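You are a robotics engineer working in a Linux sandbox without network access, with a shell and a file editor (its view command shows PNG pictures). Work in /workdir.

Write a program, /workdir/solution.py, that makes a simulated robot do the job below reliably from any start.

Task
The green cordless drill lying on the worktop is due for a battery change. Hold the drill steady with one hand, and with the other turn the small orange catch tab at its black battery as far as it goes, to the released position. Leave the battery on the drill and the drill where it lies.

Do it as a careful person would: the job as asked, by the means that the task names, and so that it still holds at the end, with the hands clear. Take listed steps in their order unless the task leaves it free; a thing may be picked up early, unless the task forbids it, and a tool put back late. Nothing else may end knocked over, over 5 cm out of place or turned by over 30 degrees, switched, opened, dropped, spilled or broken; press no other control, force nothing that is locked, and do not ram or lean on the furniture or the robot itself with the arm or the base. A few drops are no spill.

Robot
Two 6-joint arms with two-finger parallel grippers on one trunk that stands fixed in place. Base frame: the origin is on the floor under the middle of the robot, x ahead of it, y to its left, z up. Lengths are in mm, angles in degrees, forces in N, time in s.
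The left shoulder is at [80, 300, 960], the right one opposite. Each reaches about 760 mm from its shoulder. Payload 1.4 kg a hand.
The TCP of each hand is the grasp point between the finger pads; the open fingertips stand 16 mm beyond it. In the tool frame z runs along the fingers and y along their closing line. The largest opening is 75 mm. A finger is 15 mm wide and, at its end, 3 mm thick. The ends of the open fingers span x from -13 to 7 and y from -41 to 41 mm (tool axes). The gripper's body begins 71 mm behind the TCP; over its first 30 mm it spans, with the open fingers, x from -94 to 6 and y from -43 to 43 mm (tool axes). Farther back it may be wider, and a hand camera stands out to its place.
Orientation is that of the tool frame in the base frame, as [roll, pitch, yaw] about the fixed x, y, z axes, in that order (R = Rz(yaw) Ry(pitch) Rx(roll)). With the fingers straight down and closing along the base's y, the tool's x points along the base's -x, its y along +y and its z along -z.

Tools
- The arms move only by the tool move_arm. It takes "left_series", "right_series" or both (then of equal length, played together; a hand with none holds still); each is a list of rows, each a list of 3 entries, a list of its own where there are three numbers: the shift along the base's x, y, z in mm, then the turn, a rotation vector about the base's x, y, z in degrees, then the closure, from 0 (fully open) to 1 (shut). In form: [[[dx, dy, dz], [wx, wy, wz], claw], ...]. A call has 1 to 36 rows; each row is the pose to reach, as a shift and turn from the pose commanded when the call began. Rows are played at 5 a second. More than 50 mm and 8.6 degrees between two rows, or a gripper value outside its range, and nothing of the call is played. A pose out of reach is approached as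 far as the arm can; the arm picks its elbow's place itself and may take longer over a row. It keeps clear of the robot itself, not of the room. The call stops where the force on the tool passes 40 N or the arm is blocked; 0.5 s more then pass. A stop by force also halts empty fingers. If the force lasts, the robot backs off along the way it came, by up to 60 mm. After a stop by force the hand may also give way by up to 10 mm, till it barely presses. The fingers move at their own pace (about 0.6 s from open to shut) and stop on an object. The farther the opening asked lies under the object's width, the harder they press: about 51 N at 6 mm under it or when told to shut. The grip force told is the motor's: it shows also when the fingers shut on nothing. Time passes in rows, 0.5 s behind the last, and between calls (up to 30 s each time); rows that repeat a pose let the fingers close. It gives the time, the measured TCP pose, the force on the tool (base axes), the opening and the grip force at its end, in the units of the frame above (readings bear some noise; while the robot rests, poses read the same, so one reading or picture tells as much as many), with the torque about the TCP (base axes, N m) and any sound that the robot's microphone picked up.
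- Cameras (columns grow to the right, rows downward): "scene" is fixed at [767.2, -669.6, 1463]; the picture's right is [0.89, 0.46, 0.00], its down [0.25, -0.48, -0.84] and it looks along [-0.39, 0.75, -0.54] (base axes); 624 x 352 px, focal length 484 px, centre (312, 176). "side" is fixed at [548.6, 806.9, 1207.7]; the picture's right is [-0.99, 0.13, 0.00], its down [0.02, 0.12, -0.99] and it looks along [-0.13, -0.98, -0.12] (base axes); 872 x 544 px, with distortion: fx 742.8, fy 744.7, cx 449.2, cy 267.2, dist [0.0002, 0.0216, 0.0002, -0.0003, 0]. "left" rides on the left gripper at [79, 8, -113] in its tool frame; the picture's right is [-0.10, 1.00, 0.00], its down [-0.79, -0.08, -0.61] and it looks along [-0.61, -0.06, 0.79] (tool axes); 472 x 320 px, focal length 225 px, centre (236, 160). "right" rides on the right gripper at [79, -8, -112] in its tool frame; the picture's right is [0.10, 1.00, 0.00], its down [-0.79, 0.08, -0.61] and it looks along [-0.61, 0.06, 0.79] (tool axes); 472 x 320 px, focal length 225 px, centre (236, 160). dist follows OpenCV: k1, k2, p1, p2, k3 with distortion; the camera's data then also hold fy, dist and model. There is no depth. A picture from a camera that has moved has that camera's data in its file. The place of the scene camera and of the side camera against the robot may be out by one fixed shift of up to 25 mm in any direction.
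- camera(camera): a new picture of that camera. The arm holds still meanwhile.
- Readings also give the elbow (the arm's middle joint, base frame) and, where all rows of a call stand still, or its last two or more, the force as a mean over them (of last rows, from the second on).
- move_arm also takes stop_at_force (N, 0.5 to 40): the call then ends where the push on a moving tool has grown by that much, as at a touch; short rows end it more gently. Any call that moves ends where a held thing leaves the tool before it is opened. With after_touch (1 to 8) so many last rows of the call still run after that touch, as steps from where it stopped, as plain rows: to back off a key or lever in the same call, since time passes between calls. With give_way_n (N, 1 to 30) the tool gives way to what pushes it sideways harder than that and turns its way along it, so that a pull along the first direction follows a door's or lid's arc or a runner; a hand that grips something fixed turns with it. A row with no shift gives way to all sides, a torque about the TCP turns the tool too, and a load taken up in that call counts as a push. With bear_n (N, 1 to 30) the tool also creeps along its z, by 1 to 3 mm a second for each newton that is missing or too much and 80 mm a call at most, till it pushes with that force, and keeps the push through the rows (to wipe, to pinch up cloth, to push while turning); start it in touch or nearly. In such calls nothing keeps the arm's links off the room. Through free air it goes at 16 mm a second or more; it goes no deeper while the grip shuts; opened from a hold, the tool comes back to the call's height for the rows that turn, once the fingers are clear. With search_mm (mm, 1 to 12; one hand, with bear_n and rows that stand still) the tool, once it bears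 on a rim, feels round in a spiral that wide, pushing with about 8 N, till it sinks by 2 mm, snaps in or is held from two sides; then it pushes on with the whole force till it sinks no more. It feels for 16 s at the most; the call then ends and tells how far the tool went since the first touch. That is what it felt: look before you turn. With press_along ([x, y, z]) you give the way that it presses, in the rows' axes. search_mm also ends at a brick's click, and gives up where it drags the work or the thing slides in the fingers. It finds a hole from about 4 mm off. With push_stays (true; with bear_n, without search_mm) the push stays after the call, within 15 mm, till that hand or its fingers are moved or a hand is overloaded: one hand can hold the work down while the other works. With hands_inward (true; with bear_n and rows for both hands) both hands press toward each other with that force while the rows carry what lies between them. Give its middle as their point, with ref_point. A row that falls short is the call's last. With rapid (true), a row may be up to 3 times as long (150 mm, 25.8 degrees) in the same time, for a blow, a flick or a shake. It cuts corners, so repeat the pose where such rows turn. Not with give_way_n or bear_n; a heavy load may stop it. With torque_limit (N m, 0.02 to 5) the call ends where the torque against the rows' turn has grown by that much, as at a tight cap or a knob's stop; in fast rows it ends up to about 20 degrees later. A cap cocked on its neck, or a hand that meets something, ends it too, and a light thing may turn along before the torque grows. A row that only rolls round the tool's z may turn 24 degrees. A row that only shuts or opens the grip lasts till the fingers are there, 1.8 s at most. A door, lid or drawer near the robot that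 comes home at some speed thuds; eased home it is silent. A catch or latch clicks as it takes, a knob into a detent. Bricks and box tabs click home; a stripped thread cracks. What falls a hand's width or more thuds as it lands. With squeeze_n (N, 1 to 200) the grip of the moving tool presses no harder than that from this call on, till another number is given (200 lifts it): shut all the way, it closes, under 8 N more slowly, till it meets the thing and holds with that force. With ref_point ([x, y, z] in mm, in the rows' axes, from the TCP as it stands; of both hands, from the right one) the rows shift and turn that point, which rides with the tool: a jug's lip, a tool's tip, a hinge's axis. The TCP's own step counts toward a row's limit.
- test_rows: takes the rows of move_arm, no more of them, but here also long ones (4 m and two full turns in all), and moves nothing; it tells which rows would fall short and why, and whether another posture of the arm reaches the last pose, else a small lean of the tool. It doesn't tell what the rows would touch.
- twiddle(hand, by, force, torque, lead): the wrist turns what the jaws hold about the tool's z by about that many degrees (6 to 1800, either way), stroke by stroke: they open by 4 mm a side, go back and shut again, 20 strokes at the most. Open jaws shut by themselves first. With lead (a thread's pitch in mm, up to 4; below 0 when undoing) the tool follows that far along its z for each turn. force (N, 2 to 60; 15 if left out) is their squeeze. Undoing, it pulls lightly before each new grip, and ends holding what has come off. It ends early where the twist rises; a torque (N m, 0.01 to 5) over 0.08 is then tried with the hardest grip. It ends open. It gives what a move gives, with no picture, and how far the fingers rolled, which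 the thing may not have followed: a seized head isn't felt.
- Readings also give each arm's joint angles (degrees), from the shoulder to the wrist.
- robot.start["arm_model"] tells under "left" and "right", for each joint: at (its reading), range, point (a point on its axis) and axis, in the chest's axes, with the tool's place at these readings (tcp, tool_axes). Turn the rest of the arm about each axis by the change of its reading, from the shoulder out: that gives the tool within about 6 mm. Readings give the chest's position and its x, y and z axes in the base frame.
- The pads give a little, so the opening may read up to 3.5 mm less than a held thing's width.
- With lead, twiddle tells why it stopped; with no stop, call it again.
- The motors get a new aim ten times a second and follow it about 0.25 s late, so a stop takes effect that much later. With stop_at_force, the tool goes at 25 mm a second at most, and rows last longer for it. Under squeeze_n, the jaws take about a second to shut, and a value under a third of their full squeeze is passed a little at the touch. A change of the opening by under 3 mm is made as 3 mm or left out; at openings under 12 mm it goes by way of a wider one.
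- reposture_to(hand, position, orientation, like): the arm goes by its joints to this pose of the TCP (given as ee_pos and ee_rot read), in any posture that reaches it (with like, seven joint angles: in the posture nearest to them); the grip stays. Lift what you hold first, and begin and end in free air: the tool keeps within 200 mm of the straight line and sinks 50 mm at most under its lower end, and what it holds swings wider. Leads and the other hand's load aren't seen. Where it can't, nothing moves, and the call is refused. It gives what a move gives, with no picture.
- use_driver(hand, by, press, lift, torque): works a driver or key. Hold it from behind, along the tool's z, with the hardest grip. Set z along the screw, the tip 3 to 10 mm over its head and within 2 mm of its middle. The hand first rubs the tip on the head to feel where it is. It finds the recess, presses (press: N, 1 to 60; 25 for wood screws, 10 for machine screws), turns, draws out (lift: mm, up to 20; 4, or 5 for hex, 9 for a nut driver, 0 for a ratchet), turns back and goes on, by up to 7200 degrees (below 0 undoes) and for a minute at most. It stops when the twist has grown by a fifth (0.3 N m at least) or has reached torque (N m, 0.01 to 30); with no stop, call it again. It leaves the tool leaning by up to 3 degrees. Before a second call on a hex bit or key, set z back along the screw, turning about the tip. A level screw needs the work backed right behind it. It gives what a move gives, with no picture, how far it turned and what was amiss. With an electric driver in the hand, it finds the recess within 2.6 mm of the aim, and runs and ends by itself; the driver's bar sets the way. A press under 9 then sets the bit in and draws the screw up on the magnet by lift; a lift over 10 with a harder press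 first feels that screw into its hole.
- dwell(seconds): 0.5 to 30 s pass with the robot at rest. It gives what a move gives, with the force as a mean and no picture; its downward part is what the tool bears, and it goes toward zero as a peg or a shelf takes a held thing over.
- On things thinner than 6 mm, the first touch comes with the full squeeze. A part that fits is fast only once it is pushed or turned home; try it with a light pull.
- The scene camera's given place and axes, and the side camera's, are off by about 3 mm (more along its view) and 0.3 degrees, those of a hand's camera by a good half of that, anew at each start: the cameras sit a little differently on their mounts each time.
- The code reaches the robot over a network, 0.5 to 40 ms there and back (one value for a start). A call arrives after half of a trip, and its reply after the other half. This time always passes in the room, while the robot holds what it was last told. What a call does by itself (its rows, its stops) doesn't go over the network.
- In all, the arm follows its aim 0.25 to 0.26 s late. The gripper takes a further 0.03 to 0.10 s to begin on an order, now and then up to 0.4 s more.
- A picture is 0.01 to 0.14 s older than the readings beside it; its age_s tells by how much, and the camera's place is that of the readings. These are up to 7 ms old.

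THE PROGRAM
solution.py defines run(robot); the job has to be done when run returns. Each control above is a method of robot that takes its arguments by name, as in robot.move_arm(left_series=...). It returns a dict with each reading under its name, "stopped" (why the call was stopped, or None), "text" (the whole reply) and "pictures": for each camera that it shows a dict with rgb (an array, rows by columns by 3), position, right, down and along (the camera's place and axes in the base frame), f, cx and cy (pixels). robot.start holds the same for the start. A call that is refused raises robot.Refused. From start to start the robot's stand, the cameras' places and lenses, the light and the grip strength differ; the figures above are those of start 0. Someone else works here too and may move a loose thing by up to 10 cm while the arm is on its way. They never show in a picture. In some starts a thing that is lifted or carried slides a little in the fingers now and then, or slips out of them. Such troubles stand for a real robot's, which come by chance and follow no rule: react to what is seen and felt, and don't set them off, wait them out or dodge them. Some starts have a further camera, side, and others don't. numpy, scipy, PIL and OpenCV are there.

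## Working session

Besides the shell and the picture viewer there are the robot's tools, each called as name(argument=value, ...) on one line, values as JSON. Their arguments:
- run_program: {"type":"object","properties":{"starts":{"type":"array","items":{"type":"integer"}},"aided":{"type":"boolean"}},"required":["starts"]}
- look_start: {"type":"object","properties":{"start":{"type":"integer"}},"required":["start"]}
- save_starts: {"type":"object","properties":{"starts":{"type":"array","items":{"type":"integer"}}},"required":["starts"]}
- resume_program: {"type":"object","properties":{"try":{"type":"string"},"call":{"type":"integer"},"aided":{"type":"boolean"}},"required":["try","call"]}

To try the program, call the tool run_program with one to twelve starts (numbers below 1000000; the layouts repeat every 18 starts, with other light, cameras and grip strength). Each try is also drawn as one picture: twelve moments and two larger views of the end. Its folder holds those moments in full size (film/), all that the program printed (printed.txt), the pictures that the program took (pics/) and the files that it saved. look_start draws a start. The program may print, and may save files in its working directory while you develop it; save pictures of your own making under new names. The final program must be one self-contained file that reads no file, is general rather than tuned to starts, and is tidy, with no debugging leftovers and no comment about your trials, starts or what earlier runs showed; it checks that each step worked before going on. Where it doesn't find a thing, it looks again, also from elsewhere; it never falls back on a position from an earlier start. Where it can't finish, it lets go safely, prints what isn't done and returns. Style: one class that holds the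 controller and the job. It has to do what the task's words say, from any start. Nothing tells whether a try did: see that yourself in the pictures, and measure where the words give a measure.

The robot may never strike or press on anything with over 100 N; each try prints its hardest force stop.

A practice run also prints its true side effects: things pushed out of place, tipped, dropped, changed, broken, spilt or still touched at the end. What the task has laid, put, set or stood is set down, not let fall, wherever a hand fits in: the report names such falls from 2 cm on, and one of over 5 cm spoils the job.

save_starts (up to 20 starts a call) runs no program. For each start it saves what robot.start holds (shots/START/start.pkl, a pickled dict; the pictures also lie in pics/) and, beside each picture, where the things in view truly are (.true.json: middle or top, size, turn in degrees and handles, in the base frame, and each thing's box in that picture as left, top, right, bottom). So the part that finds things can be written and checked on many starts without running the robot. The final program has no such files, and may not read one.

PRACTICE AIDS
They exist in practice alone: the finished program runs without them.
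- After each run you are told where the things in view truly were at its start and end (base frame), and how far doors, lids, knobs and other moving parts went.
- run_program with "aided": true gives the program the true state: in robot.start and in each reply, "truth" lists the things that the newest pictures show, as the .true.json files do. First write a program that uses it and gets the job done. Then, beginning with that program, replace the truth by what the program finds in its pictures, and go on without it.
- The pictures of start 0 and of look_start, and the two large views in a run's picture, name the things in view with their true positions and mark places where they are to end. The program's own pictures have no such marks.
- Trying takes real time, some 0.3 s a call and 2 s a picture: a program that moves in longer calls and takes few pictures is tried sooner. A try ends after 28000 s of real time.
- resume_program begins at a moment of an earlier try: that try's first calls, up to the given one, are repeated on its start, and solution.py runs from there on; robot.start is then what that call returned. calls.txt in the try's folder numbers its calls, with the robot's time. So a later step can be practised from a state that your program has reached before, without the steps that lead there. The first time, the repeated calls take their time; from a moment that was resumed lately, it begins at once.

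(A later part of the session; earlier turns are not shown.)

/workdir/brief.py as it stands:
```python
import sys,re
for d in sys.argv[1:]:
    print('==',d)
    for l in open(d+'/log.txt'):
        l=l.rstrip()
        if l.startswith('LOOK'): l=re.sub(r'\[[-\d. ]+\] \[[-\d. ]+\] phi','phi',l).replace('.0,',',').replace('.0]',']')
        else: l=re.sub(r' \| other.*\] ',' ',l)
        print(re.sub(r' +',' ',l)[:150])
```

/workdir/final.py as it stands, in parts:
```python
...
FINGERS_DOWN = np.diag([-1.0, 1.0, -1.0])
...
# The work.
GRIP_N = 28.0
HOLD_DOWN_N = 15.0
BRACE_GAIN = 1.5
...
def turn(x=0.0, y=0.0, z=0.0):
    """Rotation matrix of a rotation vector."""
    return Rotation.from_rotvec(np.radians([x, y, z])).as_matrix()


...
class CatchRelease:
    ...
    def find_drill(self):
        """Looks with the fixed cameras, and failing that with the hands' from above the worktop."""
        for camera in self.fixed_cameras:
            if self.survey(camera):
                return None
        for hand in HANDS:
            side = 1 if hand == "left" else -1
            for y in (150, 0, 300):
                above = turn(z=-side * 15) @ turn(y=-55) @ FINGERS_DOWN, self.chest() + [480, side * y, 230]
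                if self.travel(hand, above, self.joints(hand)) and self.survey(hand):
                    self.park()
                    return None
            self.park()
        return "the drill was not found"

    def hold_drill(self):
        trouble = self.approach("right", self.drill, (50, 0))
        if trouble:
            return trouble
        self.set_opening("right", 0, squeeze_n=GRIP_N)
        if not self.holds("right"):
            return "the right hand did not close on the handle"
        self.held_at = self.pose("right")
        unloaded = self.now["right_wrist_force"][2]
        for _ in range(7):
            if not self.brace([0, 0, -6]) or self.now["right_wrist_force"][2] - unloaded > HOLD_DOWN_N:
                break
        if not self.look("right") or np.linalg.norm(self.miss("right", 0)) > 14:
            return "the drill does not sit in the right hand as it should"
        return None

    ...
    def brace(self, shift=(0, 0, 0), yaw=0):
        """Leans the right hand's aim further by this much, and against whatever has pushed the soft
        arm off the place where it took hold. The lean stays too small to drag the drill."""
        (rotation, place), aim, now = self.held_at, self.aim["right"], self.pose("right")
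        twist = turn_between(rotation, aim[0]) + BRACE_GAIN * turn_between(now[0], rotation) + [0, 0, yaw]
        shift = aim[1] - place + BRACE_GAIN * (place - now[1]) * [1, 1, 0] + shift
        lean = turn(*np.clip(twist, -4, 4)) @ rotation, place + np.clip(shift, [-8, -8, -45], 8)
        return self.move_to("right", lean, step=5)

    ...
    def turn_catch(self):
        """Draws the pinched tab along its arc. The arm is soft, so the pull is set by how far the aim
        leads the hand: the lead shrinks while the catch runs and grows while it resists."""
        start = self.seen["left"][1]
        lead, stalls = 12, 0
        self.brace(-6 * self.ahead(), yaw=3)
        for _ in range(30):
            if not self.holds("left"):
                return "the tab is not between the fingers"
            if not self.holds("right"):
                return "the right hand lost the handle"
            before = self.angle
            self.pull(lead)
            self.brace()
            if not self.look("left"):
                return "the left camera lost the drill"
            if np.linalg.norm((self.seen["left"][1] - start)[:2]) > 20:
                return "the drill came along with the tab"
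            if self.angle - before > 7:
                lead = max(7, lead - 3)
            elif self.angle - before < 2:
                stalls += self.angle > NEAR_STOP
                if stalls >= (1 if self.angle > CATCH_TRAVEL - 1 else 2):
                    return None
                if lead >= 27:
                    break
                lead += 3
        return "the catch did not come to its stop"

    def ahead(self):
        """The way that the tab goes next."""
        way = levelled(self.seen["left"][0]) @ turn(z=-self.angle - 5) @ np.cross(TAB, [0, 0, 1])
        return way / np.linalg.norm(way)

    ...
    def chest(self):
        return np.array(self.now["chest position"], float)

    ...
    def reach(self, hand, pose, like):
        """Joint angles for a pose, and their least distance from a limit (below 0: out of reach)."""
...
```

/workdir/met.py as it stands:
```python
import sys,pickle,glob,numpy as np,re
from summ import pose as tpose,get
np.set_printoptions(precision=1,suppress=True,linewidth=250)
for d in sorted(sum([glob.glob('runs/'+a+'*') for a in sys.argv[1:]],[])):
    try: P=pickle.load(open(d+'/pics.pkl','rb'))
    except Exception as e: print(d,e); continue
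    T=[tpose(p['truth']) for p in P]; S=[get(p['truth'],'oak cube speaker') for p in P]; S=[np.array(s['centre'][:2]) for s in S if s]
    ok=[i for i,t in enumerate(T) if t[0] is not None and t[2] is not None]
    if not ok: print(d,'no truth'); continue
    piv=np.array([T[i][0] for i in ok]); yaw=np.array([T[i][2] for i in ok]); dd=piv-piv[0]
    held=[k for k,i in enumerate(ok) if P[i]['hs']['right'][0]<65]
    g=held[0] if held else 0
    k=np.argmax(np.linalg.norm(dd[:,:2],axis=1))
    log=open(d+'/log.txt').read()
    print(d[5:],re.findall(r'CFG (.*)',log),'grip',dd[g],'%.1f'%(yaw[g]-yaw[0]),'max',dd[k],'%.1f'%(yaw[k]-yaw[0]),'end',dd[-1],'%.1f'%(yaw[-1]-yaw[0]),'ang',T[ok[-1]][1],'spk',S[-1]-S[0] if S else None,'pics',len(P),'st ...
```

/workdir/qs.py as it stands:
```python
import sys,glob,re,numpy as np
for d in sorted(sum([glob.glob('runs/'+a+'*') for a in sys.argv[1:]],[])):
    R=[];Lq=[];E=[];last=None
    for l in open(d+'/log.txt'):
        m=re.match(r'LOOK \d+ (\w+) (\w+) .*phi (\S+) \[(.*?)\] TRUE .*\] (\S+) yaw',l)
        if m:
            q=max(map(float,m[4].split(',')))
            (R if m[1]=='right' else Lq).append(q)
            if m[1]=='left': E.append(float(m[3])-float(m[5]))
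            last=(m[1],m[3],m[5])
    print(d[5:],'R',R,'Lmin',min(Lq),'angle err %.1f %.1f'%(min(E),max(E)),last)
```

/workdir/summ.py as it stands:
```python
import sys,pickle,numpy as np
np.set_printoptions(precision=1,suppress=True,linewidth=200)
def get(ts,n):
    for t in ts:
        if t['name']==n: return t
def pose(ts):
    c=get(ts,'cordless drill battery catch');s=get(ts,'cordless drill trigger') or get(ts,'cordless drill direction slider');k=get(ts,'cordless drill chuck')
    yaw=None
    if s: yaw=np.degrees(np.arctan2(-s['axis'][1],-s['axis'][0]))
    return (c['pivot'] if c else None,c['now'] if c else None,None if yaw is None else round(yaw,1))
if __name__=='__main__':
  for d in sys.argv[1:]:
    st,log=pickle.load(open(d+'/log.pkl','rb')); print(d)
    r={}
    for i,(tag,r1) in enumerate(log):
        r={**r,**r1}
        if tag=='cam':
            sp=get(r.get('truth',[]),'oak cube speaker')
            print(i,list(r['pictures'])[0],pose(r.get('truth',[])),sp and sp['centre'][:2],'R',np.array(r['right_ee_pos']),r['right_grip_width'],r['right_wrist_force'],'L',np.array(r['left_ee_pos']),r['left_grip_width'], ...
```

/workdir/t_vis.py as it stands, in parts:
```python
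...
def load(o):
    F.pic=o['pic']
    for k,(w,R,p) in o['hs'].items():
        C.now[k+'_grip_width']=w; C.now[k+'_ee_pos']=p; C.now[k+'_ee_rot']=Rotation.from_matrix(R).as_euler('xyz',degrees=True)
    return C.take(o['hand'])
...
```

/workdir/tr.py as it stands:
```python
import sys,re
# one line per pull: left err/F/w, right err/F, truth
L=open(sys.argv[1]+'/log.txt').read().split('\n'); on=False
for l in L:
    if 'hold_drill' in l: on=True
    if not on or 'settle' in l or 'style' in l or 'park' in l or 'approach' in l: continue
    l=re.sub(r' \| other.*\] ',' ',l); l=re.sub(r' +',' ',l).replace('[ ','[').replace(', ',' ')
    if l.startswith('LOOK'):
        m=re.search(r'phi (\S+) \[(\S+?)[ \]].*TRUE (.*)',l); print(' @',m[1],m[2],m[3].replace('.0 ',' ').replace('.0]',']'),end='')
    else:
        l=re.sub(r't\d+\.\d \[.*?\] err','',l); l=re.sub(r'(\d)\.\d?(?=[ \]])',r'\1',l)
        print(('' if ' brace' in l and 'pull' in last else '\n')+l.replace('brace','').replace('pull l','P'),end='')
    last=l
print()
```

run_program(starts=[17,18,19,20], aided=true)

```text
start 17: the program ran to its end; ended at 103 s after 52 calls; force stops 0; side effects: none; picture: runs/012_start17/film.png
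truly, at the start (base frame, mm): cordless drill middle [507.0, -59.0, 948.0], turned 177.0 degrees; cordless drill battery catch middle [498.0, 56.0, 948.0], turned to 0.0 degrees (shut 0.0, open 60.0); spanner middle [395.0, -462.0, 924.0], turned -96.0 degrees; audio jack middle [528.0, 248.0, 926.0], turned -70.0 degrees; safety goggles middle [510.0, -541.0, 957.0], turned -90.0 degrees; boring bit middle [562.0, 376.0, 931.0], turned -90.0 degrees; clear bit tray middle [590.0, 362.0, 940.0], turned -90.0 degrees; boring bit middle [590.0, 376.0, 933.0], turned -90.0 degrees; drill battery middle [456.0, 34.0, 948.0], turned -156.0 degrees; boring bit middle [618.0, 376.0, 934.0], turned -90.0 degrees; glue gun power switch middle [558.0, -309.0, 982.0], turned to -7.0 degrees (shut -7.0, open 7.0); hex key middle [385.0, -128.0, 922.0], turned -80.0 degrees; glue gun middle [598.0, -341.0, 948.0], turned 34.0 degrees; moisture meter middle [509.0, -722.0, 933.0], turned 8.0 degrees; cross screwdriver middle [405.0, -811.0, 935.0], turned -82.0 degrees; moisture meter power switch middle [515.0, -765.0, 952.0], turned to -7.0 degrees (shut -7.0, open 7.0)
truly, at the end (base frame, mm): cordless drill middle [507.0, -59.0, 948.0], turned 177.0 degrees; cordless drill battery catch middle [498.0, 56.0, 948.0], turned to 0.0 degrees (shut 0.0, open 60.0); hex key middle [385.0, -128.0, 922.0], turned -80.0 degrees; spanner middle [395.0, -462.0, 924.0], turned -96.0 degrees; glue gun power switch middle [558.0, -309.0, 982.0], turned to -7.0 degrees (shut -7.0, open 7.0); audio jack middle [528.0, 248.0, 926.0], turned -70.0 degrees; boring bit middle [562.0, 376.0, 931.0], turned -90.0 degrees; glue gun middle [598.0, -341.0, 948.0], turned 34.0 degrees; safety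 goggles middle [510.0, -541.0, 957.0], turned -90.0 degrees; drill battery middle [456.0, 34.0, 948.0], turned -156.0 degrees; clear bit tray middle [590.0, 362.0, 940.0], turned -90.0 degrees; boring bit middle [590.0, 376.0, 933.0], turned -90.0 degrees; cordless drill trigger middle [519.0, -67.0, 948.0], slid to -0.0 (shut 0.0, open 8.0); boring bit middle [618.0, 376.0, 934.0], turned -90.0 degrees; cordless drill chuck middle [619.0, -78.0, 948.0], turned to -0.0 degrees (shut 0.0, open 360.0); drill press chuck guard middle [582.0, 585.0, 1236.0], turned to 0.0 degrees (shut 0.0, open 85.0)
truly, parts that move: cordless drill battery catch turns from 0 (shut) to 60 (open) degrees: 0 at the start, 0 to 0 on the way, 0 at the end; glue gun power switch turns from -7 (shut) to 7 (open) degrees: -7 at the start, -7 to -7 on the way, -7 at the end; moisture meter power switch turns from -7 (shut) to 7 (open) degrees: -7 at the start, -7 to -7 on the way, -7 at the end; cordless drill direction slider slides from 0 (shut) to 14 (open) mm: 0 at the start, 0 to 0 on the way, 0 at the end; cordless drill trigger slides from 0 (shut) to 8 (open) mm: -0 at the start, -0 to -0 on the way, -0 at the end; cordless drill chuck turns from 0 (shut) to 360 (open) degrees: -0 at the start, -0 to -0 on the way, -0 at the end; drill press feed lever turns from 0 (shut) to 100 (open) degrees: -0 at the start, -0 to -0 on the way, -0 at the end; drill press chuck guard turns from 0 (shut) to 85 (open) degrees: 0 at the start, 0 to 0 on the way, 0 at the end
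Starting again, because the drill was not found.
Starting again, because the drill was not found.
Starting again, because the drill was not found.
Starting again, because the drill was not found.
Not done: the catch is not known to be released, because the drill was not found.

start 18: the program ran to its end; ended at 98 s after 91 calls; force stops 0; side effects: none; picture: runs/012_start18/film.png
truly, at the start (base frame, mm): cordless drill middle [557.0, -109.0, 948.0], turned 177.0 degrees; cordless drill battery catch middle [548.0, 6.0, 948.0], turned to 0.0 degrees (shut 0.0, open 60.0); hex key middle [435.0, -178.0, 922.0], turned -80.0 degrees; spanner middle [445.0, -512.0, 924.0], turned -96.0 degrees; audio jack middle [578.0, 198.0, 926.0], turned -70.0 degrees; boring bit middle [612.0, 326.0, 931.0], turned -90.0 degrees; glue gun power switch middle [608.0, -359.0, 982.0], turned to -7.0 degrees (shut -7.0, open 7.0); cordless drill trigger middle [569.0, -117.0, 948.0], slid to -0.0 (shut 0.0, open 8.0); clear bit tray middle [640.0, 312.0, 940.0], turned -90.0 degrees; boring bit middle [640.0, 326.0, 933.0], turned -90.0 degrees; glue gun middle [648.0, -391.0, 948.0], turned 34.0 degrees; drill battery middle [506.0, -16.0, 948.0], turned -156.0 degrees; boring bit middle [668.0, 326.0, 934.0], turned -90.0 degrees; safety goggles middle [560.0, -591.0, 957.0], turned -90.0 degrees; cordless drill chuck middle [669.0, -128.0, 948.0], turned to -0.0 degrees (shut 0.0, open 360.0)
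truly, at the end (base frame, mm): cordless drill middle [559.0, -113.0, 948.0], turned 173.0 degrees; cordless drill battery catch middle [591.0, -6.0, 948.0], turned to 60.0 degrees (shut 0.0, open 60.0); hex key middle [435.0, -178.0, 922.0], turned -80.0 degrees; spanner middle [445.0, -512.0, 924.0], turned -96.0 degrees; glue gun power switch middle [608.0, -359.0, 982.0], turned to -7.0 degrees (shut -7.0, open 7.0); cordless drill direction slider middle [582.0, -199.0, 948.0], slid to 0.0 (shut 0.0, open 14.0); audio jack middle [578.0, 198.0, 926.0], turned -70.0 degrees; cordless drill trigger middle [571.0, -121.0, 948.0], slid to -0.0 (shut 0.0, open 8.0); boring bit middle [612.0, 326.0, 931.0], turned -90.0 degrees; glue gun middle [648.0, -391.0, 948.0], turned 34.0 degrees; drill battery middle [513.0, -17.0, 948.0], turned -155.0 degrees; boring bit middle [640.0, 326.0, 933.0], turned -90.0 degrees; clear bit tray middle [640.0, 312.0, 940.0], turned -90.0 degrees; safety goggles middle [560.0, -591.0, 957.0], turned -90.0 degrees; boring bit middle [668.0, 326.0, 934.0], turned -90.0 degrees; drill press chuck guard middle [632.0, 535.0, 1236.0], turned to 0.0 degrees (shut 0.0, open 85.0)
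truly, parts that move: cordless drill battery catch turns from 0 (shut) to 60 (open) degrees: 0 at the start, 0 to 60 on the way, 60 at the end; glue gun power switch turns from -7 (shut) to 7 (open) degrees: -7 at the start, -7 to -7 on the way, -7 at the end; cordless drill trigger slides from 0 (shut) to 8 (open) mm: -0 at the start, -0 to -0 on the way, -0 at the end; cordless drill chuck turns from 0 (shut) to 360 (open) degrees: -0 at the start, -0 to -0 on the way, -0 at the end; drill press chuck guard turns from 0 (shut) to 85 (open) degrees: 0 at the start, 0 to 0 on the way, 0 at the end; cordless drill direction slider slides from 0 (shut) to 14 (open) mm: 0 at the start, 0 to 0 on the way, 0 at the end
Done: the catch is at its released stop, and the hands are clear.

start 19: the program ran to its end; ended at 110 s after 98 calls; force stops 0; side effects: none; picture: runs/012_start19/film.png
truly, at the start (base frame, mm): cordless drill middle [507.0, -109.0, 948.0], turned 177.0 degrees; cordless drill battery catch middle [498.0, 6.0, 948.0], turned to 0.0 degrees (shut 0.0, open 60.0); spanner middle [395.0, -512.0, 924.0], turned -96.0 degrees; audio jack middle [528.0, 198.0, 926.0], turned -70.0 degrees; boring bit middle [562.0, 326.0, 931.0], turned -90.0 degrees; safety goggles middle [510.0, -591.0, 957.0], turned -90.0 degrees; boring bit middle [590.0, 326.0, 933.0], turned -90.0 degrees; clear bit tray middle [590.0, 312.0, 940.0], turned -90.0 degrees; hex key middle [385.0, -178.0, 922.0], turned -80.0 degrees; boring bit middle [618.0, 326.0, 934.0], turned -90.0 degrees; glue gun power switch middle [558.0, -359.0, 982.0], turned to -7.0 degrees (shut -7.0, open 7.0); drill battery middle [456.0, -16.0, 948.0], turned -156.0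 degrees; glue gun middle [598.0, -391.0, 948.0], turned 34.0 degrees; cordless drill direction slider middle [535.0, -194.0, 948.0], slid to 0.0 (shut 0.0, open 14.0); drill press chuck guard middle [582.0, 535.0, 1236.0], turned to 0.0 degrees (shut 0.0, open 85.0); moisture meter middle [509.0, -772.0, 933.0], turned 8.0 degrees
truly, at the end (base frame, mm): cordless drill middle [507.0, -110.0, 948.0], turned 176.0 degrees; cordless drill battery catch middle [533.0, -2.0, 948.0], turned to 59.9 degrees (shut 0.0, open 60.0); hex key middle [385.0, -178.0, 922.0], turned -80.0 degrees; glue gun power switch middle [558.0, -359.0, 982.0], turned to -7.0 degrees (shut -7.0, open 7.0); spanner middle [395.0, -512.0, 924.0], turned -96.0 degrees; cordless drill direction slider middle [535.0, -194.0, 948.0], slid to 0.0 (shut 0.0, open 14.0); audio jack middle [528.0, 198.0, 926.0], turned -70.0 degrees; boring bit middle [562.0, 326.0, 931.0], turned -90.0 degrees; cordless drill trigger middle [520.0, -117.0, 948.0], slid to -0.0 (shut 0.0, open 8.0); glue gun middle [598.0, -391.0, 948.0], turned 34.0 degrees; boring bit middle [590.0, 326.0, 933.0], turned -90.0 degrees; clear bit tray middle [590.0, 312.0, 940.0], turned -90.0 degrees; drill battery middle [456.0, -16.0, 948.0], turned -152.0 degrees; boring bit middle [618.0, 326.0, 934.0], turned -90.0 degrees; safety goggles middle [510.0, -591.0, 957.0], turned -90.0 degrees; drill press chuck guard middle [582.0, 535.0, 1236.0], turned to 0.0 degrees (shut 0.0, open 85.0)
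truly, parts that move: cordless drill battery catch turns from 0 (shut) to 60 (open) degrees: 0 at the start, 0 to 59.9 on the way, 59.9 at the end; glue gun power switch turns from -7 (shut) to 7 (open) degrees: -7 at the start, -7 to -7 on the way, -7 at the end; cordless drill direction slider slides from 0 (shut) to 14 (open) mm: 0 at the start, 0 to 0 on the way, 0 at the end; drill press chuck guard turns from 0 (shut) to 85 (open) degrees: 0 at the start, 0 to 0 on the way, 0 at the end; cordless drill trigger slides from 0 (shut) to 8 (open) mm: -0 at the start, -0 to -0 on the way, -0 at the end; cordless drill chuck turns from 0 (shut) to 360 (open) degrees: -0 at the start, -0 to -0 on the way, -0 at the end
Taking the tab again, because the tab is not between the fingers.
Done: the catch is at its released stop, and the hands are clear.

start 20: the program ran to its end; ended at 115 s after 109 calls; force stops 0; side effects: none; picture: runs/012_start20/film.png
truly, at the start (base frame, mm): cordless drill middle [507.0, -59.0, 948.0], turned 177.0 degrees; cordless drill battery catch middle [498.0, 56.0, 948.0], turned to 0.0 degrees (shut 0.0, open 60.0); spanner middle [395.0, -462.0, 924.0], turned -96.0 degrees; audio jack middle [528.0, 248.0, 926.0], turned -70.0 degrees; safety goggles middle [510.0, -541.0, 957.0], turned -90.0 degrees; boring bit middle [562.0, 376.0, 931.0], turned -90.0 degrees; clear bit tray middle [590.0, 362.0, 940.0], turned -90.0 degrees; boring bit middle [590.0, 376.0, 933.0], turned -90.0 degrees; drill battery middle [456.0, 34.0, 948.0], turned -156.0 degrees; boring bit middle [618.0, 376.0, 934.0], turned -90.0 degrees; glue gun power switch middle [558.0, -309.0, 982.0], turned to -7.0 degrees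 (shut -7.0, open 7.0); hex key middle [385.0, -128.0, 922.0], turned -80.0 degrees; glue gun middle [598.0, -341.0, 948.0], turned 34.0 degrees; cross screwdriver middle [405.0, -811.0, 935.0], turned -82.0 degrees; glue gun trigger middle [592.0, -355.0, 948.0], slid to -0.0 (shut 0.0, open 8.0); moisture meter middle [509.0, -722.0, 933.0], turned 8.0 degrees
truly, at the end (base frame, mm): cordless drill middle [511.0, -63.0, 948.0], turned 173.0 degrees; cordless drill battery catch middle [543.0, 43.0, 948.0], turned to 60.0 degrees (shut 0.0, open 60.0); hex key middle [385.0, -128.0, 922.0], turned -80.0 degrees; spanner middle [395.0, -462.0, 924.0], turned -96.0 degrees; glue gun power switch middle [558.0, -309.0, 982.0], turned to -7.0 degrees (shut -7.0, open 7.0); audio jack middle [528.0, 248.0, 926.0], turned -70.0 degrees; cordless drill direction slider middle [534.0, -149.0, 948.0], slid to 0.0 (shut 0.0, open 14.0); boring bit middle [562.0, 376.0, 931.0], turned -90.0 degrees; glue gun middle [598.0, -341.0, 948.0], turned 34.0 degrees; safety goggles middle [510.0, -541.0, 957.0], turned -90.0 degrees; glue gun trigger middle [592.0, -355.0, 948.0], slid to -0.0 (shut 0.0, open 8.0); clear bit tray middle [590.0, 362.0, 940.0], turned -90.0 degrees; boring bit middle [590.0, 376.0, 933.0], turned -90.0 degrees; drill battery middle [466.0, 34.0, 948.0], turned -156.0 degrees; cordless drill trigger middle [523.0, -71.0, 948.0], slid to -0.0 (shut 0.0, open 8.0); boring bit middle [618.0, 376.0, 934.0], turned -90.0 degrees
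truly, parts that move: cordless drill battery catch turns from 0 (shut) to 60 (open) degrees: 0 at the start, 0 to 60 on the way, 60 at the end; glue gun power switch turns from -7 (shut) to 7 (open) degrees: -7 at the start, -7 to -7 on the way, -7 at the end; glue gun trigger slides from 0 (shut) to 8 (open) mm: -0 at the start, -0 to -0 on the way, -0 at the end; cordless drill direction slider slides from 0 (shut) to 14 (open) mm: 0 at the start, 0 to 0 on the way, 0 at the end; cordless drill trigger slides from 0 (shut) to 8 (open) mm: -0 at the start, -0 to -0 on the way, -0 at the end; cordless drill chuck turns from 0 (shut) to 360 (open) degrees: -0 at the start, -0 to -0 on the way, 0 at the end
Starting again, because the right hand and the drill are not where they should be.
Done: the catch is at its released stop, and the hands are clear.
```

```bash
cd /workdir && python3 met.py 012 2>&1| cut -c1-200; python3 brief.py runs/012_start17 | head -12 | cut -c1-130; python3 - <<'E'
import pickle,cv2,numpy as np
P=pickle.load(open('/workdir/runs/012_start17/pics.pkl','rb'))
print([(p['hand'],p['pic']['position']) for p in P[:6]])
cv2.imwrite('/workdir/m.png',np.hstack([np.asarray(p['pic']['rgb'])[...,::-1] for p in P[:3]]))
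E
```

```text
012_start17 ["{'blind': 1}"] grip [0. 0. 0.] 0.0 max [0. 0. 0.] 0.0 end [0. 0. 0.] 0.0 ang 0.0 spk [0. 0.] pics 20 stops 0 102
012_start18 ["{'off': [-60, 80, 0], 'yaw': 10}"] grip [1. 0. 0.] 0.0 max [ 7. -4.  0.] -3.1 end [ 7. -4.  0.] -3.1 ang 60.0 spk [ 3. -4.] pics 24 stops 0 98
012_start19 ["{'slip': [25, 45]}"] grip [-1.  1.  0.] 1.3 max [-1.  1.  0.] 1.3 end [1. 0. 0.] 0.0 ang 59.9 spk [0. 0.] pics 29 stops 0 110
012_start20 ["{'late': [-50, -40, 0]}"] grip [1. 0. 0.] 0.0 max [ 9. -4.  0.] -3.1 end [ 9. -4.  0.] -3.1 ang 60.0 spk [ 3. -5.] pics 31 stops 0 114
== runs/012_start17
CFG {'blind': 1}
 park l t1.4 [ 288.7 299.2 1111.7] err [-1.4 -0.8 1.8] [0.3 0.2 0.2] F [0.7, -0.4, 2.0] w 75.0 0.0 [-0.4, 0.0, 0.0]
 park r t3.5 [ 287.1 -299.6 1108.2] err [-3. 0.4 -1.7] [-0. 0.8 0.1] F [0.5, -0.5, -1.4] w 75.0 0.0 [1.0, 0.2, 1.7]
 find_drill l t5.7 [ 472.5 151.9 1192.3] err [-7.6 1.8 2.4] [ 0.4 0.1 -0.3] F [-5.8, 3.5, -8.1] w 75.0 0.0 [-0.1, -1.3, -0.8]
SURVEY 0 left False None [0.23, 0.31, 0.24, 0.25] TRUE [509.0, 22.0, 948.0] 0.0 yaw 19.9 spk [620.0, 9.0]
 find_drill l t9.2 [ 482.9 297.6 1188.5] err [ 2.8 -2.4 -1.4] [-0.1 0.2 0.4] F [3.7, -0.6, 2.7] w 75.0 0.2 [0.2, 0.0, -0.6]
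SURVEY 1 left False None [0.24, 0.29, 0.28, 0.28] TRUE [509.0, 22.0, 948.0] 0.0 yaw 19.9 spk None
 park l t13.1 [ 290.9 299.4 1109.3] err [ 0.8 -0.6 -0.6] [-0.1 -0.3 -0.1] F [2.4, 3.0, 0.6] w 75.0 0.2 [0.5, -0.5, -0.3]
 find_drill r t15.3 [ 481. -149.6 1189.7] err [ 0.9 0.5 -0.2] [0.1 0. 0.2] F [2.8, 1.4, 3.2] w 75.0 0.2 [2.2, 1.1, 2.0]
SURVEY 2 right False None [0.21, 0.31, 0.35, 0.23] TRUE [509.0, 22.0, 948.0] 0.0 yaw 19.9 spk [620.0, 9.0]
 find_drill r t18.9 [ 482.2 -298.6 1187.3] err [ 2.1 1.4 -2.6] [ 0.1 0.2 -0.5] F [-0.5, 0.9, -1.8] w 75.0 0.0 [1.3, 1.1, 2.0]
[('left', array([ 343. ,  196.3, 1192.6])), ('left', array([ 352.6,  340.2, 1188.8])), ('right', array([ 350.6, -193.7, 1190.3])), ('right', array([ 351.4, -341. , 1188.4])), ('left', array([ 348.1,  193.9, 1190.1])), ('left', array([ 352.9,  342.5, 1188.1]))]
```

View /workdir/m.png

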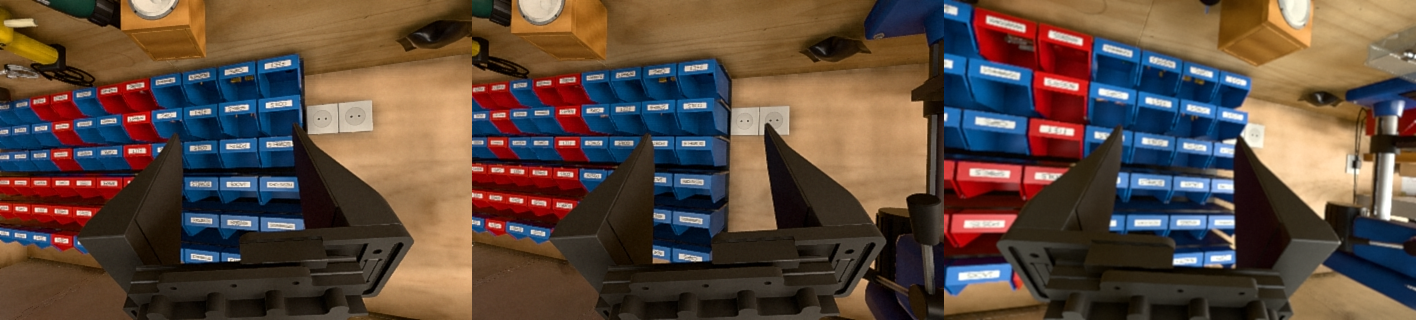

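```bash
cd /workdir && for r in 012_start20 012_start18; do python3 tr.py runs/$r | grep -B2 -A9 "release_catch" | cut -c1-175 | sed 's/ @ [-0-9.]* 0\.[0-9]*//g; s/ spk.*//; s/w [0-9]* [0-9]* //g'; done
```

```text
  r  [-5 -0 35] [1 -1 0] F [-8 -5 8] 
  r  [-4 -0 41] [1 -1 1 ] F [3 1 16]  [510 22 948] 0 yaw 19.9
 release_catch l  [-2 1 -2] [0 0 -0 ] F [-0 1 -0] 
  r  [1 -0 40] [1 -3 -1] F [0 1 13] 
 P  [-7 0 -2] [0 0 -0] F [-8 2 0]   r  [1 0 40] [2 -4 -0] F [-7 -5 7]  [512 22 948] 2.5 yaw 19.2
 P  [-8 0 -1] [-0 0 -1] F [-12 2 2]   r  [3 0 40] [1 -4 -0] F [-0 0 13]  [513 22 948] 4.5 yaw 18.6
 P  [-9 -0 -1] [0 0 -1] F [-9 2 0]   r  [6 0 40] [1 -4 -0] F [0 0 13]  [514 21 948] 4.6 yaw 18.1
 P  [-10 -0 -1] [-0 0 -1] F [-9 2 -0]   r  [10 1 39] [2 -4 -1] F [3 2 13]  [517 20 948] 5.1 yaw 17.4
 P  [-11 -0 -1] [-0 1 -2] F [-10 3 0]   r  [10 1 39] [2 -4 -2] F [-1 -2 10]  [518 19 948] 10.2 yaw 16.8
 P  [-8 1 -1] [-0 0 -1] F [-7 3 0]   r  [10 2 39] [3 -5 -2] F [1 1 12]  [518 19 948] 19 yaw 16.8
 P  [-5 3 -1] [0 -0 -0] F [-12 3 0]   r  [10 2 39] [3 -5 -3 ] F [-1 -0 10]  [518 19 948] 26.7 yaw 16.8
 P  [-5 4 -0] [0 -0 -0] F [-8 3 -0]   r  [10 2 39] [3 -5 -3] F [-0 -0 10]  [518 19 948] 30.4 yaw 16.8
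  r  [0 -0 35] [1 -2 0] F [2 1 12] 
  r  [1 -1 41] [0 -3 1] F [-8 -4 9]  [560 -28 948] 0 yaw 19.9
 release_catch l  [0 0 2] [0 -0 0] F [0 0 0] 
  r  [8 -1 41] [0 -5 -0] F [1 0 13] 
 P  [-6 0 2] [0 0 -1] F [-3 3 3]   r  [8 -0 40] [0 -5 0] F [-6 -3 7]  [561 -28 948] 3.2 yaw 19.3
 P  [-8 -0 2 ] [0 0 -1] F [-12 4 0]   r  [9 -0 40] [1 -5 -0] F [-3 -2 9]  [563 -30 948] 3.8 yaw 18.1
 P  [-10 -0 2] [-0 0 -2] F [-11 4 0]   r  [10 -2 40] [2 -5 -1] F [-7 -4 8]  [566 -32 948] 4.4 yaw 16.8
 P  [-11 1 1] [-0 0 -2] F [-10 4 1]   r  [10 -2 40] [2 -5 -2] F [-5 -3 7]  [566 -32 948] 11.1 yaw 16.8
 P  [-6 3 2 ] [0 -0 -1] F [-12 5 1]   r  [10 -3 40] [2 -5 -3] F [-5 -3 8]  [566 -32 948] 22 yaw 16.8
 P  [-4 4 2] [0 -0 -0] F [-8 4 1]   r  [10 -3 40] [2 -5 -3] F [-5 -4 8]  [566 -32 948] 30.5 yaw 16.8
 P  [-2 5 2] [0 -0 -0] F [-11 3 1]   r  [10 -4 40] [1 -5 -3] F [-1 -1 10]  [566 -32 948] 35.8 yaw 16.8
 P  [-1 6 2] [0 -0 -0] F [-9 3 0]   r  [10 -5 41 ] [1 -5 -3] F [-1 -1 10]  [566 -32 948] 40.8 yaw 16.8
```

```bash
cd /workdir && python3 - <<'E'
s=open('final.py').read()
def rep(a,b):
    global s
    assert s.count(a)==1,a
    s=s.replace(a,b)
rep('''            for y in (150, 0, 300):
                above = turn(z=-side * 15) @ turn(y=-55) @ FINGERS_DOWN, self.chest() + [480, side * y, 230]
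''','''            for x, y, yaw in ((330, 170, 25), (300, 300, 40), (330, 170, 0)):
                above = turn(z=-side * yaw) @ turn(y=-20) @ FINGERS_DOWN, self.chest() + [x, side * y, 130]
''')
rep("GRIP_N = 28.0","GRIP_N = 45.0")
rep("HOLD_DOWN_N = 15.0","HOLD_DOWN_N = 18.0")
rep("for _ in range(7):\n            if not self.brace([0, 0, -6])","for _ in range(8):\n            if not self.brace([0, 0, -6.5])")
rep("[-8, -8, -45]","[-8, -8, -52]")
rep("self.brace(-6 * self.ahead(), yaw=3)","self.brace(-5 * self.ahead(), yaw=3)")
open('final.py','w').write(s)
E
python3 - <<'E'
import pickle,numpy as np,sys
sys.path.insert(0,'/workdir')
from final import *
class Rb: pass
r=Rb(); r.start=pickle.load(open('/workdir/shots/0/start.pkl','rb')); c=CatchRelease(r)
for hand,side in(('left',1),('right',-1)):
  for x, y, yaw in ((330, 170, 25), (300, 300, 40), (330, 170, 0)):
    print(hand,round(c.reach(hand,(turn(z=-side * yaw) @ turn(y=-20) @ FINGERS_DOWN, c.chest() + [x, side * y, 130]),[0,0,110,45,90,0])[1]),end='; ')
E
echo '{"17":{"blind":1}}' > cfgs.json
```

```text
left 7; left 1; left 4; right 7; right 1; right 4; 
```

run_program(starts=[17,18,20], aided=true)

```text
start 17: the program ran to its end; ended at 102 s after 97 calls; force stops 0; side effects: none; picture: runs/013_start17/film.png
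truly, at the start (base frame, mm): cordless drill middle [507.0, -59.0, 948.0], turned 177.0 degrees; cordless drill battery catch middle [498.0, 56.0, 948.0], turned to 0.0 degrees (shut 0.0, open 60.0); spanner middle [395.0, -462.0, 924.0], turned -96.0 degrees; audio jack middle [528.0, 248.0, 926.0], turned -70.0 degrees; safety goggles middle [510.0, -541.0, 957.0], turned -90.0 degrees; boring bit middle [562.0, 376.0, 931.0], turned -90.0 degrees; clear bit tray middle [590.0, 362.0, 940.0], turned -90.0 degrees; boring bit middle [590.0, 376.0, 933.0], turned -90.0 degrees; drill battery middle [456.0, 34.0, 948.0], turned -156.0 degrees; boring bit middle [618.0, 376.0, 934.0], turned -90.0 degrees; glue gun power switch middle [558.0, -309.0, 982.0], turned to -7.0 degrees (shut -7.0, open 7.0); hex key middle [385.0, -128.0, 922.0], turned -80.0 degrees; glue gun middle [598.0, -341.0, 948.0], turned 34.0 degrees; moisture meter middle [509.0, -722.0, 933.0], turned 8.0 degrees; cross screwdriver middle [405.0, -811.0, 935.0], turned -82.0 degrees; moisture meter power switch middle [515.0, -765.0, 952.0], turned to -7.0 degrees (shut -7.0, open 7.0)
truly, at the end (base frame, mm): cordless drill middle [507.0, -62.0, 948.0], turned 174.0 degrees; cordless drill battery catch middle [536.0, 45.0, 948.0], turned to 60.0 degrees (shut 0.0, open 60.0); hex key middle [385.0, -128.0, 922.0], turned -80.0 degrees; spanner middle [395.0, -462.0, 924.0], turned -96.0 degrees; glue gun power switch middle [558.0, -309.0, 982.0], turned to -7.0 degrees (shut -7.0, open 7.0); audio jack middle [528.0, 248.0, 926.0], turned -70.0 degrees; boring bit middle [562.0, 376.0, 931.0], turned -90.0 degrees; glue gun middle [598.0, -341.0, 948.0], turned 34.0 degrees; safety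 goggles middle [510.0, -541.0, 957.0], turned -90.0 degrees; drill battery middle [459.0, 33.0, 948.0], turned -154.0 degrees; clear bit tray middle [590.0, 362.0, 940.0], turned -90.0 degrees; boring bit middle [590.0, 376.0, 933.0], turned -90.0 degrees; cordless drill trigger middle [519.0, -70.0, 948.0], slid to -0.0 (shut 0.0, open 8.0); boring bit middle [618.0, 376.0, 934.0], turned -90.0 degrees; cordless drill chuck middle [619.0, -84.0, 948.0], turned to -0.1 degrees (shut 0.0, open 360.0); drill press chuck guard middle [582.0, 585.0, 1236.0], turned to 0.0 degrees (shut 0.0, open 85.0)
truly, parts that move: cordless drill battery catch turns from 0 (shut) to 60 (open) degrees: 0 at the start, 0 to 60 on the way, 60 at the end; glue gun power switch turns from -7 (shut) to 7 (open) degrees: -7 at the start, -7 to -7 on the way, -7 at the end; moisture meter power switch turns from -7 (shut) to 7 (open) degrees: -7 at the start, -7 to -7 on the way, -7 at the end; cordless drill direction slider slides from 0 (shut) to 14 (open) mm: 0 at the start, 0 to 0 on the way, 0 at the end; cordless drill trigger slides from 0 (shut) to 8 (open) mm: -0 at the start, -0 to -0 on the way, -0 at the end; cordless drill chuck turns from 0 (shut) to 360 (open) degrees: -0 at the start, -0.1 to -0 on the way, -0.1 at the end; drill press chuck guard turns from 0 (shut) to 85 (open) degrees: 0 at the start, 0 to 0 on the way, 0 at the end
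Done: the catch is at its released stop, and the hands are clear.

start 18: the program ran to its end; ended at 95 s after 88 calls; force stops 0; side effects: none; picture: runs/013_start18/film.png
truly, at the start (base frame, mm): cordless drill middle [557.0, -109.0, 948.0], turned 177.0 degrees; cordless drill battery catch middle [548.0, 6.0, 948.0], turned to 0.0 degrees (shut 0.0, open 60.0); hex key middle [435.0, -178.0, 922.0], turned -80.0 degrees; spanner middle [445.0, -512.0, 924.0], turned -96.0 degrees; audio jack middle [578.0, 198.0, 926.0], turned -70.0 degrees; boring bit middle [612.0, 326.0, 931.0], turned -90.0 degrees; glue gun power switch middle [608.0, -359.0, 982.0], turned to -7.0 degrees (shut -7.0, open 7.0); cordless drill trigger middle [569.0, -117.0, 948.0], slid to -0.0 (shut 0.0, open 8.0); clear bit tray middle [640.0, 312.0, 940.0], turned -90.0 degrees; boring bit middle [640.0, 326.0, 933.0], turned -90.0 degrees; glue gun middle [648.0, -391.0, 948.0], turned 34.0 degrees; drill battery middle [506.0, -16.0, 948.0], turned -156.0 degrees; boring bit middle [668.0, 326.0, 934.0], turned -90.0 degrees; safety goggles middle [560.0, -591.0, 957.0], turned -90.0 degrees; cordless drill chuck middle [669.0, -128.0, 948.0], turned to -0.0 degrees (shut 0.0, open 360.0)
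truly, at the end (base frame, mm): cordless drill middle [557.0, -113.0, 948.0], turned 180.0 degrees; cordless drill battery catch middle [587.0, -5.0, 948.0], turned to 60.0 degrees (shut 0.0, open 60.0); hex key middle [435.0, -178.0, 922.0], turned -80.0 degrees; spanner middle [445.0, -512.0, 924.0], turned -96.0 degrees; glue gun power switch middle [608.0, -359.0, 982.0], turned to -7.0 degrees (shut -7.0, open 7.0); cordless drill direction slider middle [582.0, -198.0, 948.0], slid to 0.0 (shut 0.0, open 14.0); audio jack middle [578.0, 198.0, 926.0], turned -70.0 degrees; cordless drill trigger middle [569.0, -120.0, 948.0], slid to -0.0 (shut 0.0, open 8.0); boring bit middle [612.0, 326.0, 931.0], turned -90.0 degrees; glue gun middle [648.0, -391.0, 948.0], turned 34.0 degrees; drill battery middle [509.0, -17.0, 948.0], turned -155.0 degrees; boring bit middle [640.0, 326.0, 933.0], turned -90.0 degrees; clear bit tray middle [640.0, 312.0, 940.0], turned -90.0 degrees; safety goggles middle [560.0, -591.0, 957.0], turned -90.0 degrees; boring bit middle [668.0, 326.0, 934.0], turned -90.0 degrees; drill press chuck guard middle [632.0, 535.0, 1236.0], turned to 0.0 degrees (shut 0.0, open 85.0)
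truly, parts that move: cordless drill battery catch turns from 0 (shut) to 60 (open) degrees: 0 at the start, 0 to 60 on the way, 60 at the end; glue gun power switch turns from -7 (shut) to 7 (open) degrees: -7 at the start, -7 to -7 on the way, -7 at the end; cordless drill trigger slides from 0 (shut) to 8 (open) mm: -0 at the start, -0 to -0 on the way, -0 at the end; cordless drill chuck turns from 0 (shut) to 360 (open) degrees: -0 at the start, -0.5 to -0 on the way, -0.5 at the end; drill press chuck guard turns from 0 (shut) to 85 (open) degrees: 0 at the start, 0 to 0 on the way, 0 at the end; cordless drill direction slider slides from 0 (shut) to 14 (open) mm: 0 at the start, 0 to 0 on the way, 0 at the end
Done: the catch is at its released stop, and the hands are clear.

start 20: the program ran to its end; ended at 96 s after 95 calls; force stops 0; side effects: none; picture: runs/013_start20/film.png
truly, at the start (base frame, mm): cordless drill middle [507.0, -59.0, 948.0], turned 177.0 degrees; cordless drill battery catch middle [498.0, 56.0, 948.0], turned to 0.0 degrees (shut 0.0, open 60.0); spanner middle [395.0, -462.0, 924.0], turned -96.0 degrees; audio jack middle [528.0, 248.0, 926.0], turned -70.0 degrees; safety goggles middle [510.0, -541.0, 957.0], turned -90.0 degrees; boring bit middle [562.0, 376.0, 931.0], turned -90.0 degrees; clear bit tray middle [590.0, 362.0, 940.0], turned -90.0 degrees; boring bit middle [590.0, 376.0, 933.0], turned -90.0 degrees; drill battery middle [456.0, 34.0, 948.0], turned -156.0 degrees; boring bit middle [618.0, 376.0, 934.0], turned -90.0 degrees; glue gun power switch middle [558.0, -309.0, 982.0], turned to -7.0 degrees (shut -7.0, open 7.0); hex key middle [385.0, -128.0, 922.0], turned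 -80.0 degrees; glue gun middle [598.0, -341.0, 948.0], turned 34.0 degrees; cross screwdriver middle [405.0, -811.0, 935.0], turned -82.0 degrees; glue gun trigger middle [592.0, -355.0, 948.0], slid to -0.0 (shut 0.0, open 8.0); moisture meter middle [509.0, -722.0, 933.0], turned 8.0 degrees
truly, at the end (base frame, mm): cordless drill middle [511.0, -62.0, 948.0], turned 173.0 degrees; cordless drill battery catch middle [542.0, 44.0, 948.0], turned to 60.0 degrees (shut 0.0, open 60.0); hex key middle [385.0, -128.0, 922.0], turned -80.0 degrees; spanner middle [395.0, -462.0, 924.0], turned -96.0 degrees; glue gun power switch middle [558.0, -309.0, 982.0], turned to -7.0 degrees (shut -7.0, open 7.0); audio jack middle [528.0, 248.0, 926.0], turned -70.0 degrees; cordless drill direction slider middle [534.0, -148.0, 948.0], slid to 0.0 (shut 0.0, open 14.0); boring bit middle [562.0, 376.0, 931.0], turned -90.0 degrees; glue gun middle [598.0, -341.0, 948.0], turned 34.0 degrees; safety goggles middle [510.0, -541.0, 957.0], turned -90.0 degrees; glue gun trigger middle [592.0, -355.0, 948.0], slid to -0.0 (shut 0.0, open 8.0); clear bit tray middle [590.0, 362.0, 940.0], turned -90.0 degrees; boring bit middle [590.0, 376.0, 933.0], turned -90.0 degrees; drill battery middle [464.0, 34.0, 948.0], turned -155.0 degrees; cordless drill trigger middle [522.0, -70.0, 948.0], slid to -0.0 (shut 0.0, open 8.0); boring bit middle [618.0, 376.0, 934.0], turned -90.0 degrees
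truly, parts that move: cordless drill battery catch turns from 0 (shut) to 60 (open) degrees: 0 at the start, 0 to 60 on the way, 60 at the end; glue gun power switch turns from -7 (shut) to 7 (open) degrees: -7 at the start, -7 to -7 on the way, -7 at the end; glue gun trigger slides from 0 (shut) to 8 (open) mm: -0 at the start, -0 to -0 on the way, -0 at the end; cordless drill direction slider slides from 0 (shut) to 14 (open) mm: 0 at the start, 0 to 0 on the way, 0 at the end; cordless drill trigger slides from 0 (shut) to 8 (open) mm: -0 at the start, -0 to -0 on the way, -0 at the end; cordless drill chuck turns from 0 (shut) to 360 (open) degrees: -0 at the start, -0.1 to -0 on the way, -0.1 at the end
Done: the catch is at its released stop, and the hands are clear.
```

```bash
cd /workdir && python3 met.py 013 | cut -c1-170; python3 qs.py 013; grep SURVEY runs/013_start17/log.txt | cut -c1-120; python3 tr.py runs/013_start20 | grep -B1 -A8 "release_catch" | cut -c1-175 | sed 's/ @ [-0-9.]* 0\.[0-9]*//g; s/ spk.*//'
```

```text
013_start17 ["{'blind': 1}"] grip [0. 1. 0.] 0.5 max [ 3. -3.  0.] -1.3 end [ 3. -3.  0.] -1.3 ang 60.0 spk [ 6. -6.] pics 26 stops 2 101
013_start18 ['{}'] grip [0. 0. 2.] 0.0 max [ 3. -3.  3.] -1.8 end [ 3. -3.  0.] -1.8 ang 60.0 spk [0. 0.] pics 24 stops 0 94
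013_start20 ['{}'] grip [2. 0. 1.] -0.6 max [ 8. -3.  0.] -3.1 end [ 8. -3.  0.] -3.1 ang 60.0 spk [ 2. -2.] pics 24 stops 0 96
013_start17 R [0.82, 0.78, 0.78, 0.75, 0.74, 0.83] Lmin 0.68 angle err -0.3 0.7 ('right', '59.8', '60.0')
013_start18 R [0.89, 0.91, 0.85, 0.81, 0.83, 0.91] Lmin 0.65 angle err -1.6 0.5 ('right', '60.1', '60.0')
013_start20 R [0.86, 0.9, 0.87, 0.87, 0.84, 0.89] Lmin 0.64 angle err -0.9 0.6 ('right', '60.0', '60.0')
SURVEY 0 left True [518.1   5.6 963.8] [0.89] TRUE [509.0, 22.0, 948.0] 0.0 yaw 19.9 spk [620.0, 9.0]
  r  [-4 -2 50] [1 -2 0] F [0 0 17] w 50 39  [511 22 949] 0 yaw 19.3
 release_catch l  [0 0 1] [-0 -0 -0 ] F [0 1 0] w 20 12 
  r  [0 -2 49] [1 -3 -1] F [0 2 17] w 50 40 
 P  [-8 0 1] [-0 0 -1] F [-8 3 1] w 20 11   r  [0 -2 49] [1 -4 -0] F [-6 -4 12] w 50 40  [512 22 948] 4 yaw 19.3
 P  [-8 0 0] [-0 0 -1] F [-9 2 0] w 20 11   r  [1 -2 49] [1 -4 -0] F [-6 -5 12] w 50 40  [513 22 948] 6 yaw 18.6
 P  [-10 0 1 ] [-0 0 -1] F [-9 2 0] w 20 11   r  [5 -3 49] [2 -4 -2 ] F [-2 -3 14] w 50 41  [517 19 948] 6 yaw 16.8
 P  [-11 1 0] [-0 0 -1] F [-10 3 2] w 21 13   r  [8 -3 49] [2 -4 -2] F [3 1 16] w 50 41  [517 19 948] 12.8 yaw 16.8
 P  [-6 4 1] [0 -0 -1] F [-7 4 1] w 21 16   r  [9 -4 49 ] [2 -4 -3] F [-5 -5 12] w 50 41  [517 19 948] 25.2 yaw 16.8
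 P  [-2 5 1] [0 -1 -0] F [-10 5 0] w 21 17   r  [9 -5 49] [2 -4 -3] F [-2 -3 14] w 50 41  [517 19 948] 35.8 yaw 16.8
 P  [-1 7 2] [0 -1 -0] F [-9 4 -0] w 22 18   r  [9 -5 49] [2 -4 -3] F [-4 -4 12] w 50 41  [517 19 948] 43 yaw 16.8
```

```bash
cd /workdir && grep stopped runs/013_start17/log.txt | cut -c1-330; python3 tr.py runs/013_start17 | tail -16 | cut -c1-185 | sed 's/ @ [-0-9.]* 0\.[0-9]*//g'; grep "pull l\|let_go l" runs/013_start17/log.txt | tail -8 | cut -c1-50
```

```text
  pull l t82.1 [563.5  41.4 956.5] err [ 7.9 10.3 -3.9] [ 1.5 -1.1  2.5] F [0.2, 0.0, 0.6] w 0.0 32.2 | other [469.5 -34.7 964.3] [1.0, 0.8, 1.0] stopped in row 2 (left hand): the held thing left the tool; the commanded pose is now the measured one
  brace r t83.2 [469.7 -35.1 964.6] err [ 5.2  2.8 52.2] [ 5.1 -4.4 -2.3] F [1.2, -0.1, 0.2] w 48.7 38.7 | other [563.7  41.9 956.4] [0.7, 0.0, 0.4] stopped in row 1 (left hand): the held thing left the tool; the commanded pose is now the measured one
 P  [-3 5 -6] [1 0 0] F [-6 2 -1] w 20 14   r  [5 4 49] [4 -4 -2] F [1 1 16] w 48 38  [512 20 948] 35.9 yaw 18.1 spk [620 9]
 P  [-2 5 -6] [1 0 0] F [-1 2 0] w 20 14   r  [5 4 49] [4 -4 -2] F [0 1 16] w 48 38  [512 20 948] 40.4 yaw 18.1 spk [620 9]
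 P  [-1 6 -7] [1 0 0] F [-6 3 -0] w 20 14   r  [5 5 49] [4 -4 -2] F [1 1 16] w 48 37  [512 20 948] 44.6 yaw 18.6 spk [620 9]
 P  [-0 6 -7] [1 0 1] F [-6 3 0] w 20 14   r  [5 5 49] [4 -4 -2] F [1 1 16] w 48 38  [512 20 948] 48.8 yaw 18.6 spk [620 9]
 P  [1 6 -7] [1 -0 1] F [-6 2 -1] w 20 13   r  [5 5 49] [4 -4 -2] F [2 1 15] w 48 37  [512 20 948] 54.6 yaw 18.6 spk [620 9]
 P  [2 7 -8] [1 -0 1] F [-11 3 0] w 20 14   r  [5 5 49] [4 -4 -1] F [1 0 17] w 48 39  [512 20 948] 59.5 yaw 18.6 spk [620 9]
 P  [7 10 -3] [1 -1 2] F [0 0 0] w 0 32 stopped in row 2 (left hand): the held thing left the tool; the commanded pose is now the measured one  r  [5 2 52] [5 -4 -2] F [1 -0 0] w 48 38 
 let_go l  [0 0 -0] [-0 0 -0] F [-1 0 -0] w 0 31 
 let_go l  [0 0 -0] [0 0 0] F [-2 0 0] w 38 0 
 let_go l  [2 -2 -6] [0 0 0] F [5 -1 -0] w 38 0 
 let_go l  [3 -2 -3] [0 0 0] F [7 -0 0] w 38 0 
 let_go r  [-0 0 0 ] [-0 -0 0] F [1 0 1] w 48 38 
 let_go r  [-0 0 0 ] [0 0 0] F [2 0 1] w 74 0 
 let_go r  [0 -0 -1] [-0 -0 -0] F [-6 -4 -4] w 74 0 
 let_go r  [1 2 -5] [-0 0 -0 ] F [2 1 1] w 74 0  [512 19 948] 60 yaw 18.6 spk [626 3]

  pull l t74.5 [547.4  50.2 952.8] err [-0.4  6.6 
  pull l t76.5 [551.8  46.4 952.5] err [ 1.4  6.3 
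  pull l t78.5 [555.6  42.6 952. ] err [ 2.3  7.5 
  pull l t82.1 [563.5  41.4 956.5] err [ 7.9 10.3 
  let_go l t84.2 [563.9  42.3 956.3] err [ 0.2  0.
  let_go l t86.1 [563.8  42.6 955.5] err [ 0.1  0.
  let_go l t87.7 [555.8  65.4 967.5] err [ 2.7 -2.
  let_go l t89.2 [ 498.   101.5 1024. ] err [ 3.8 
```

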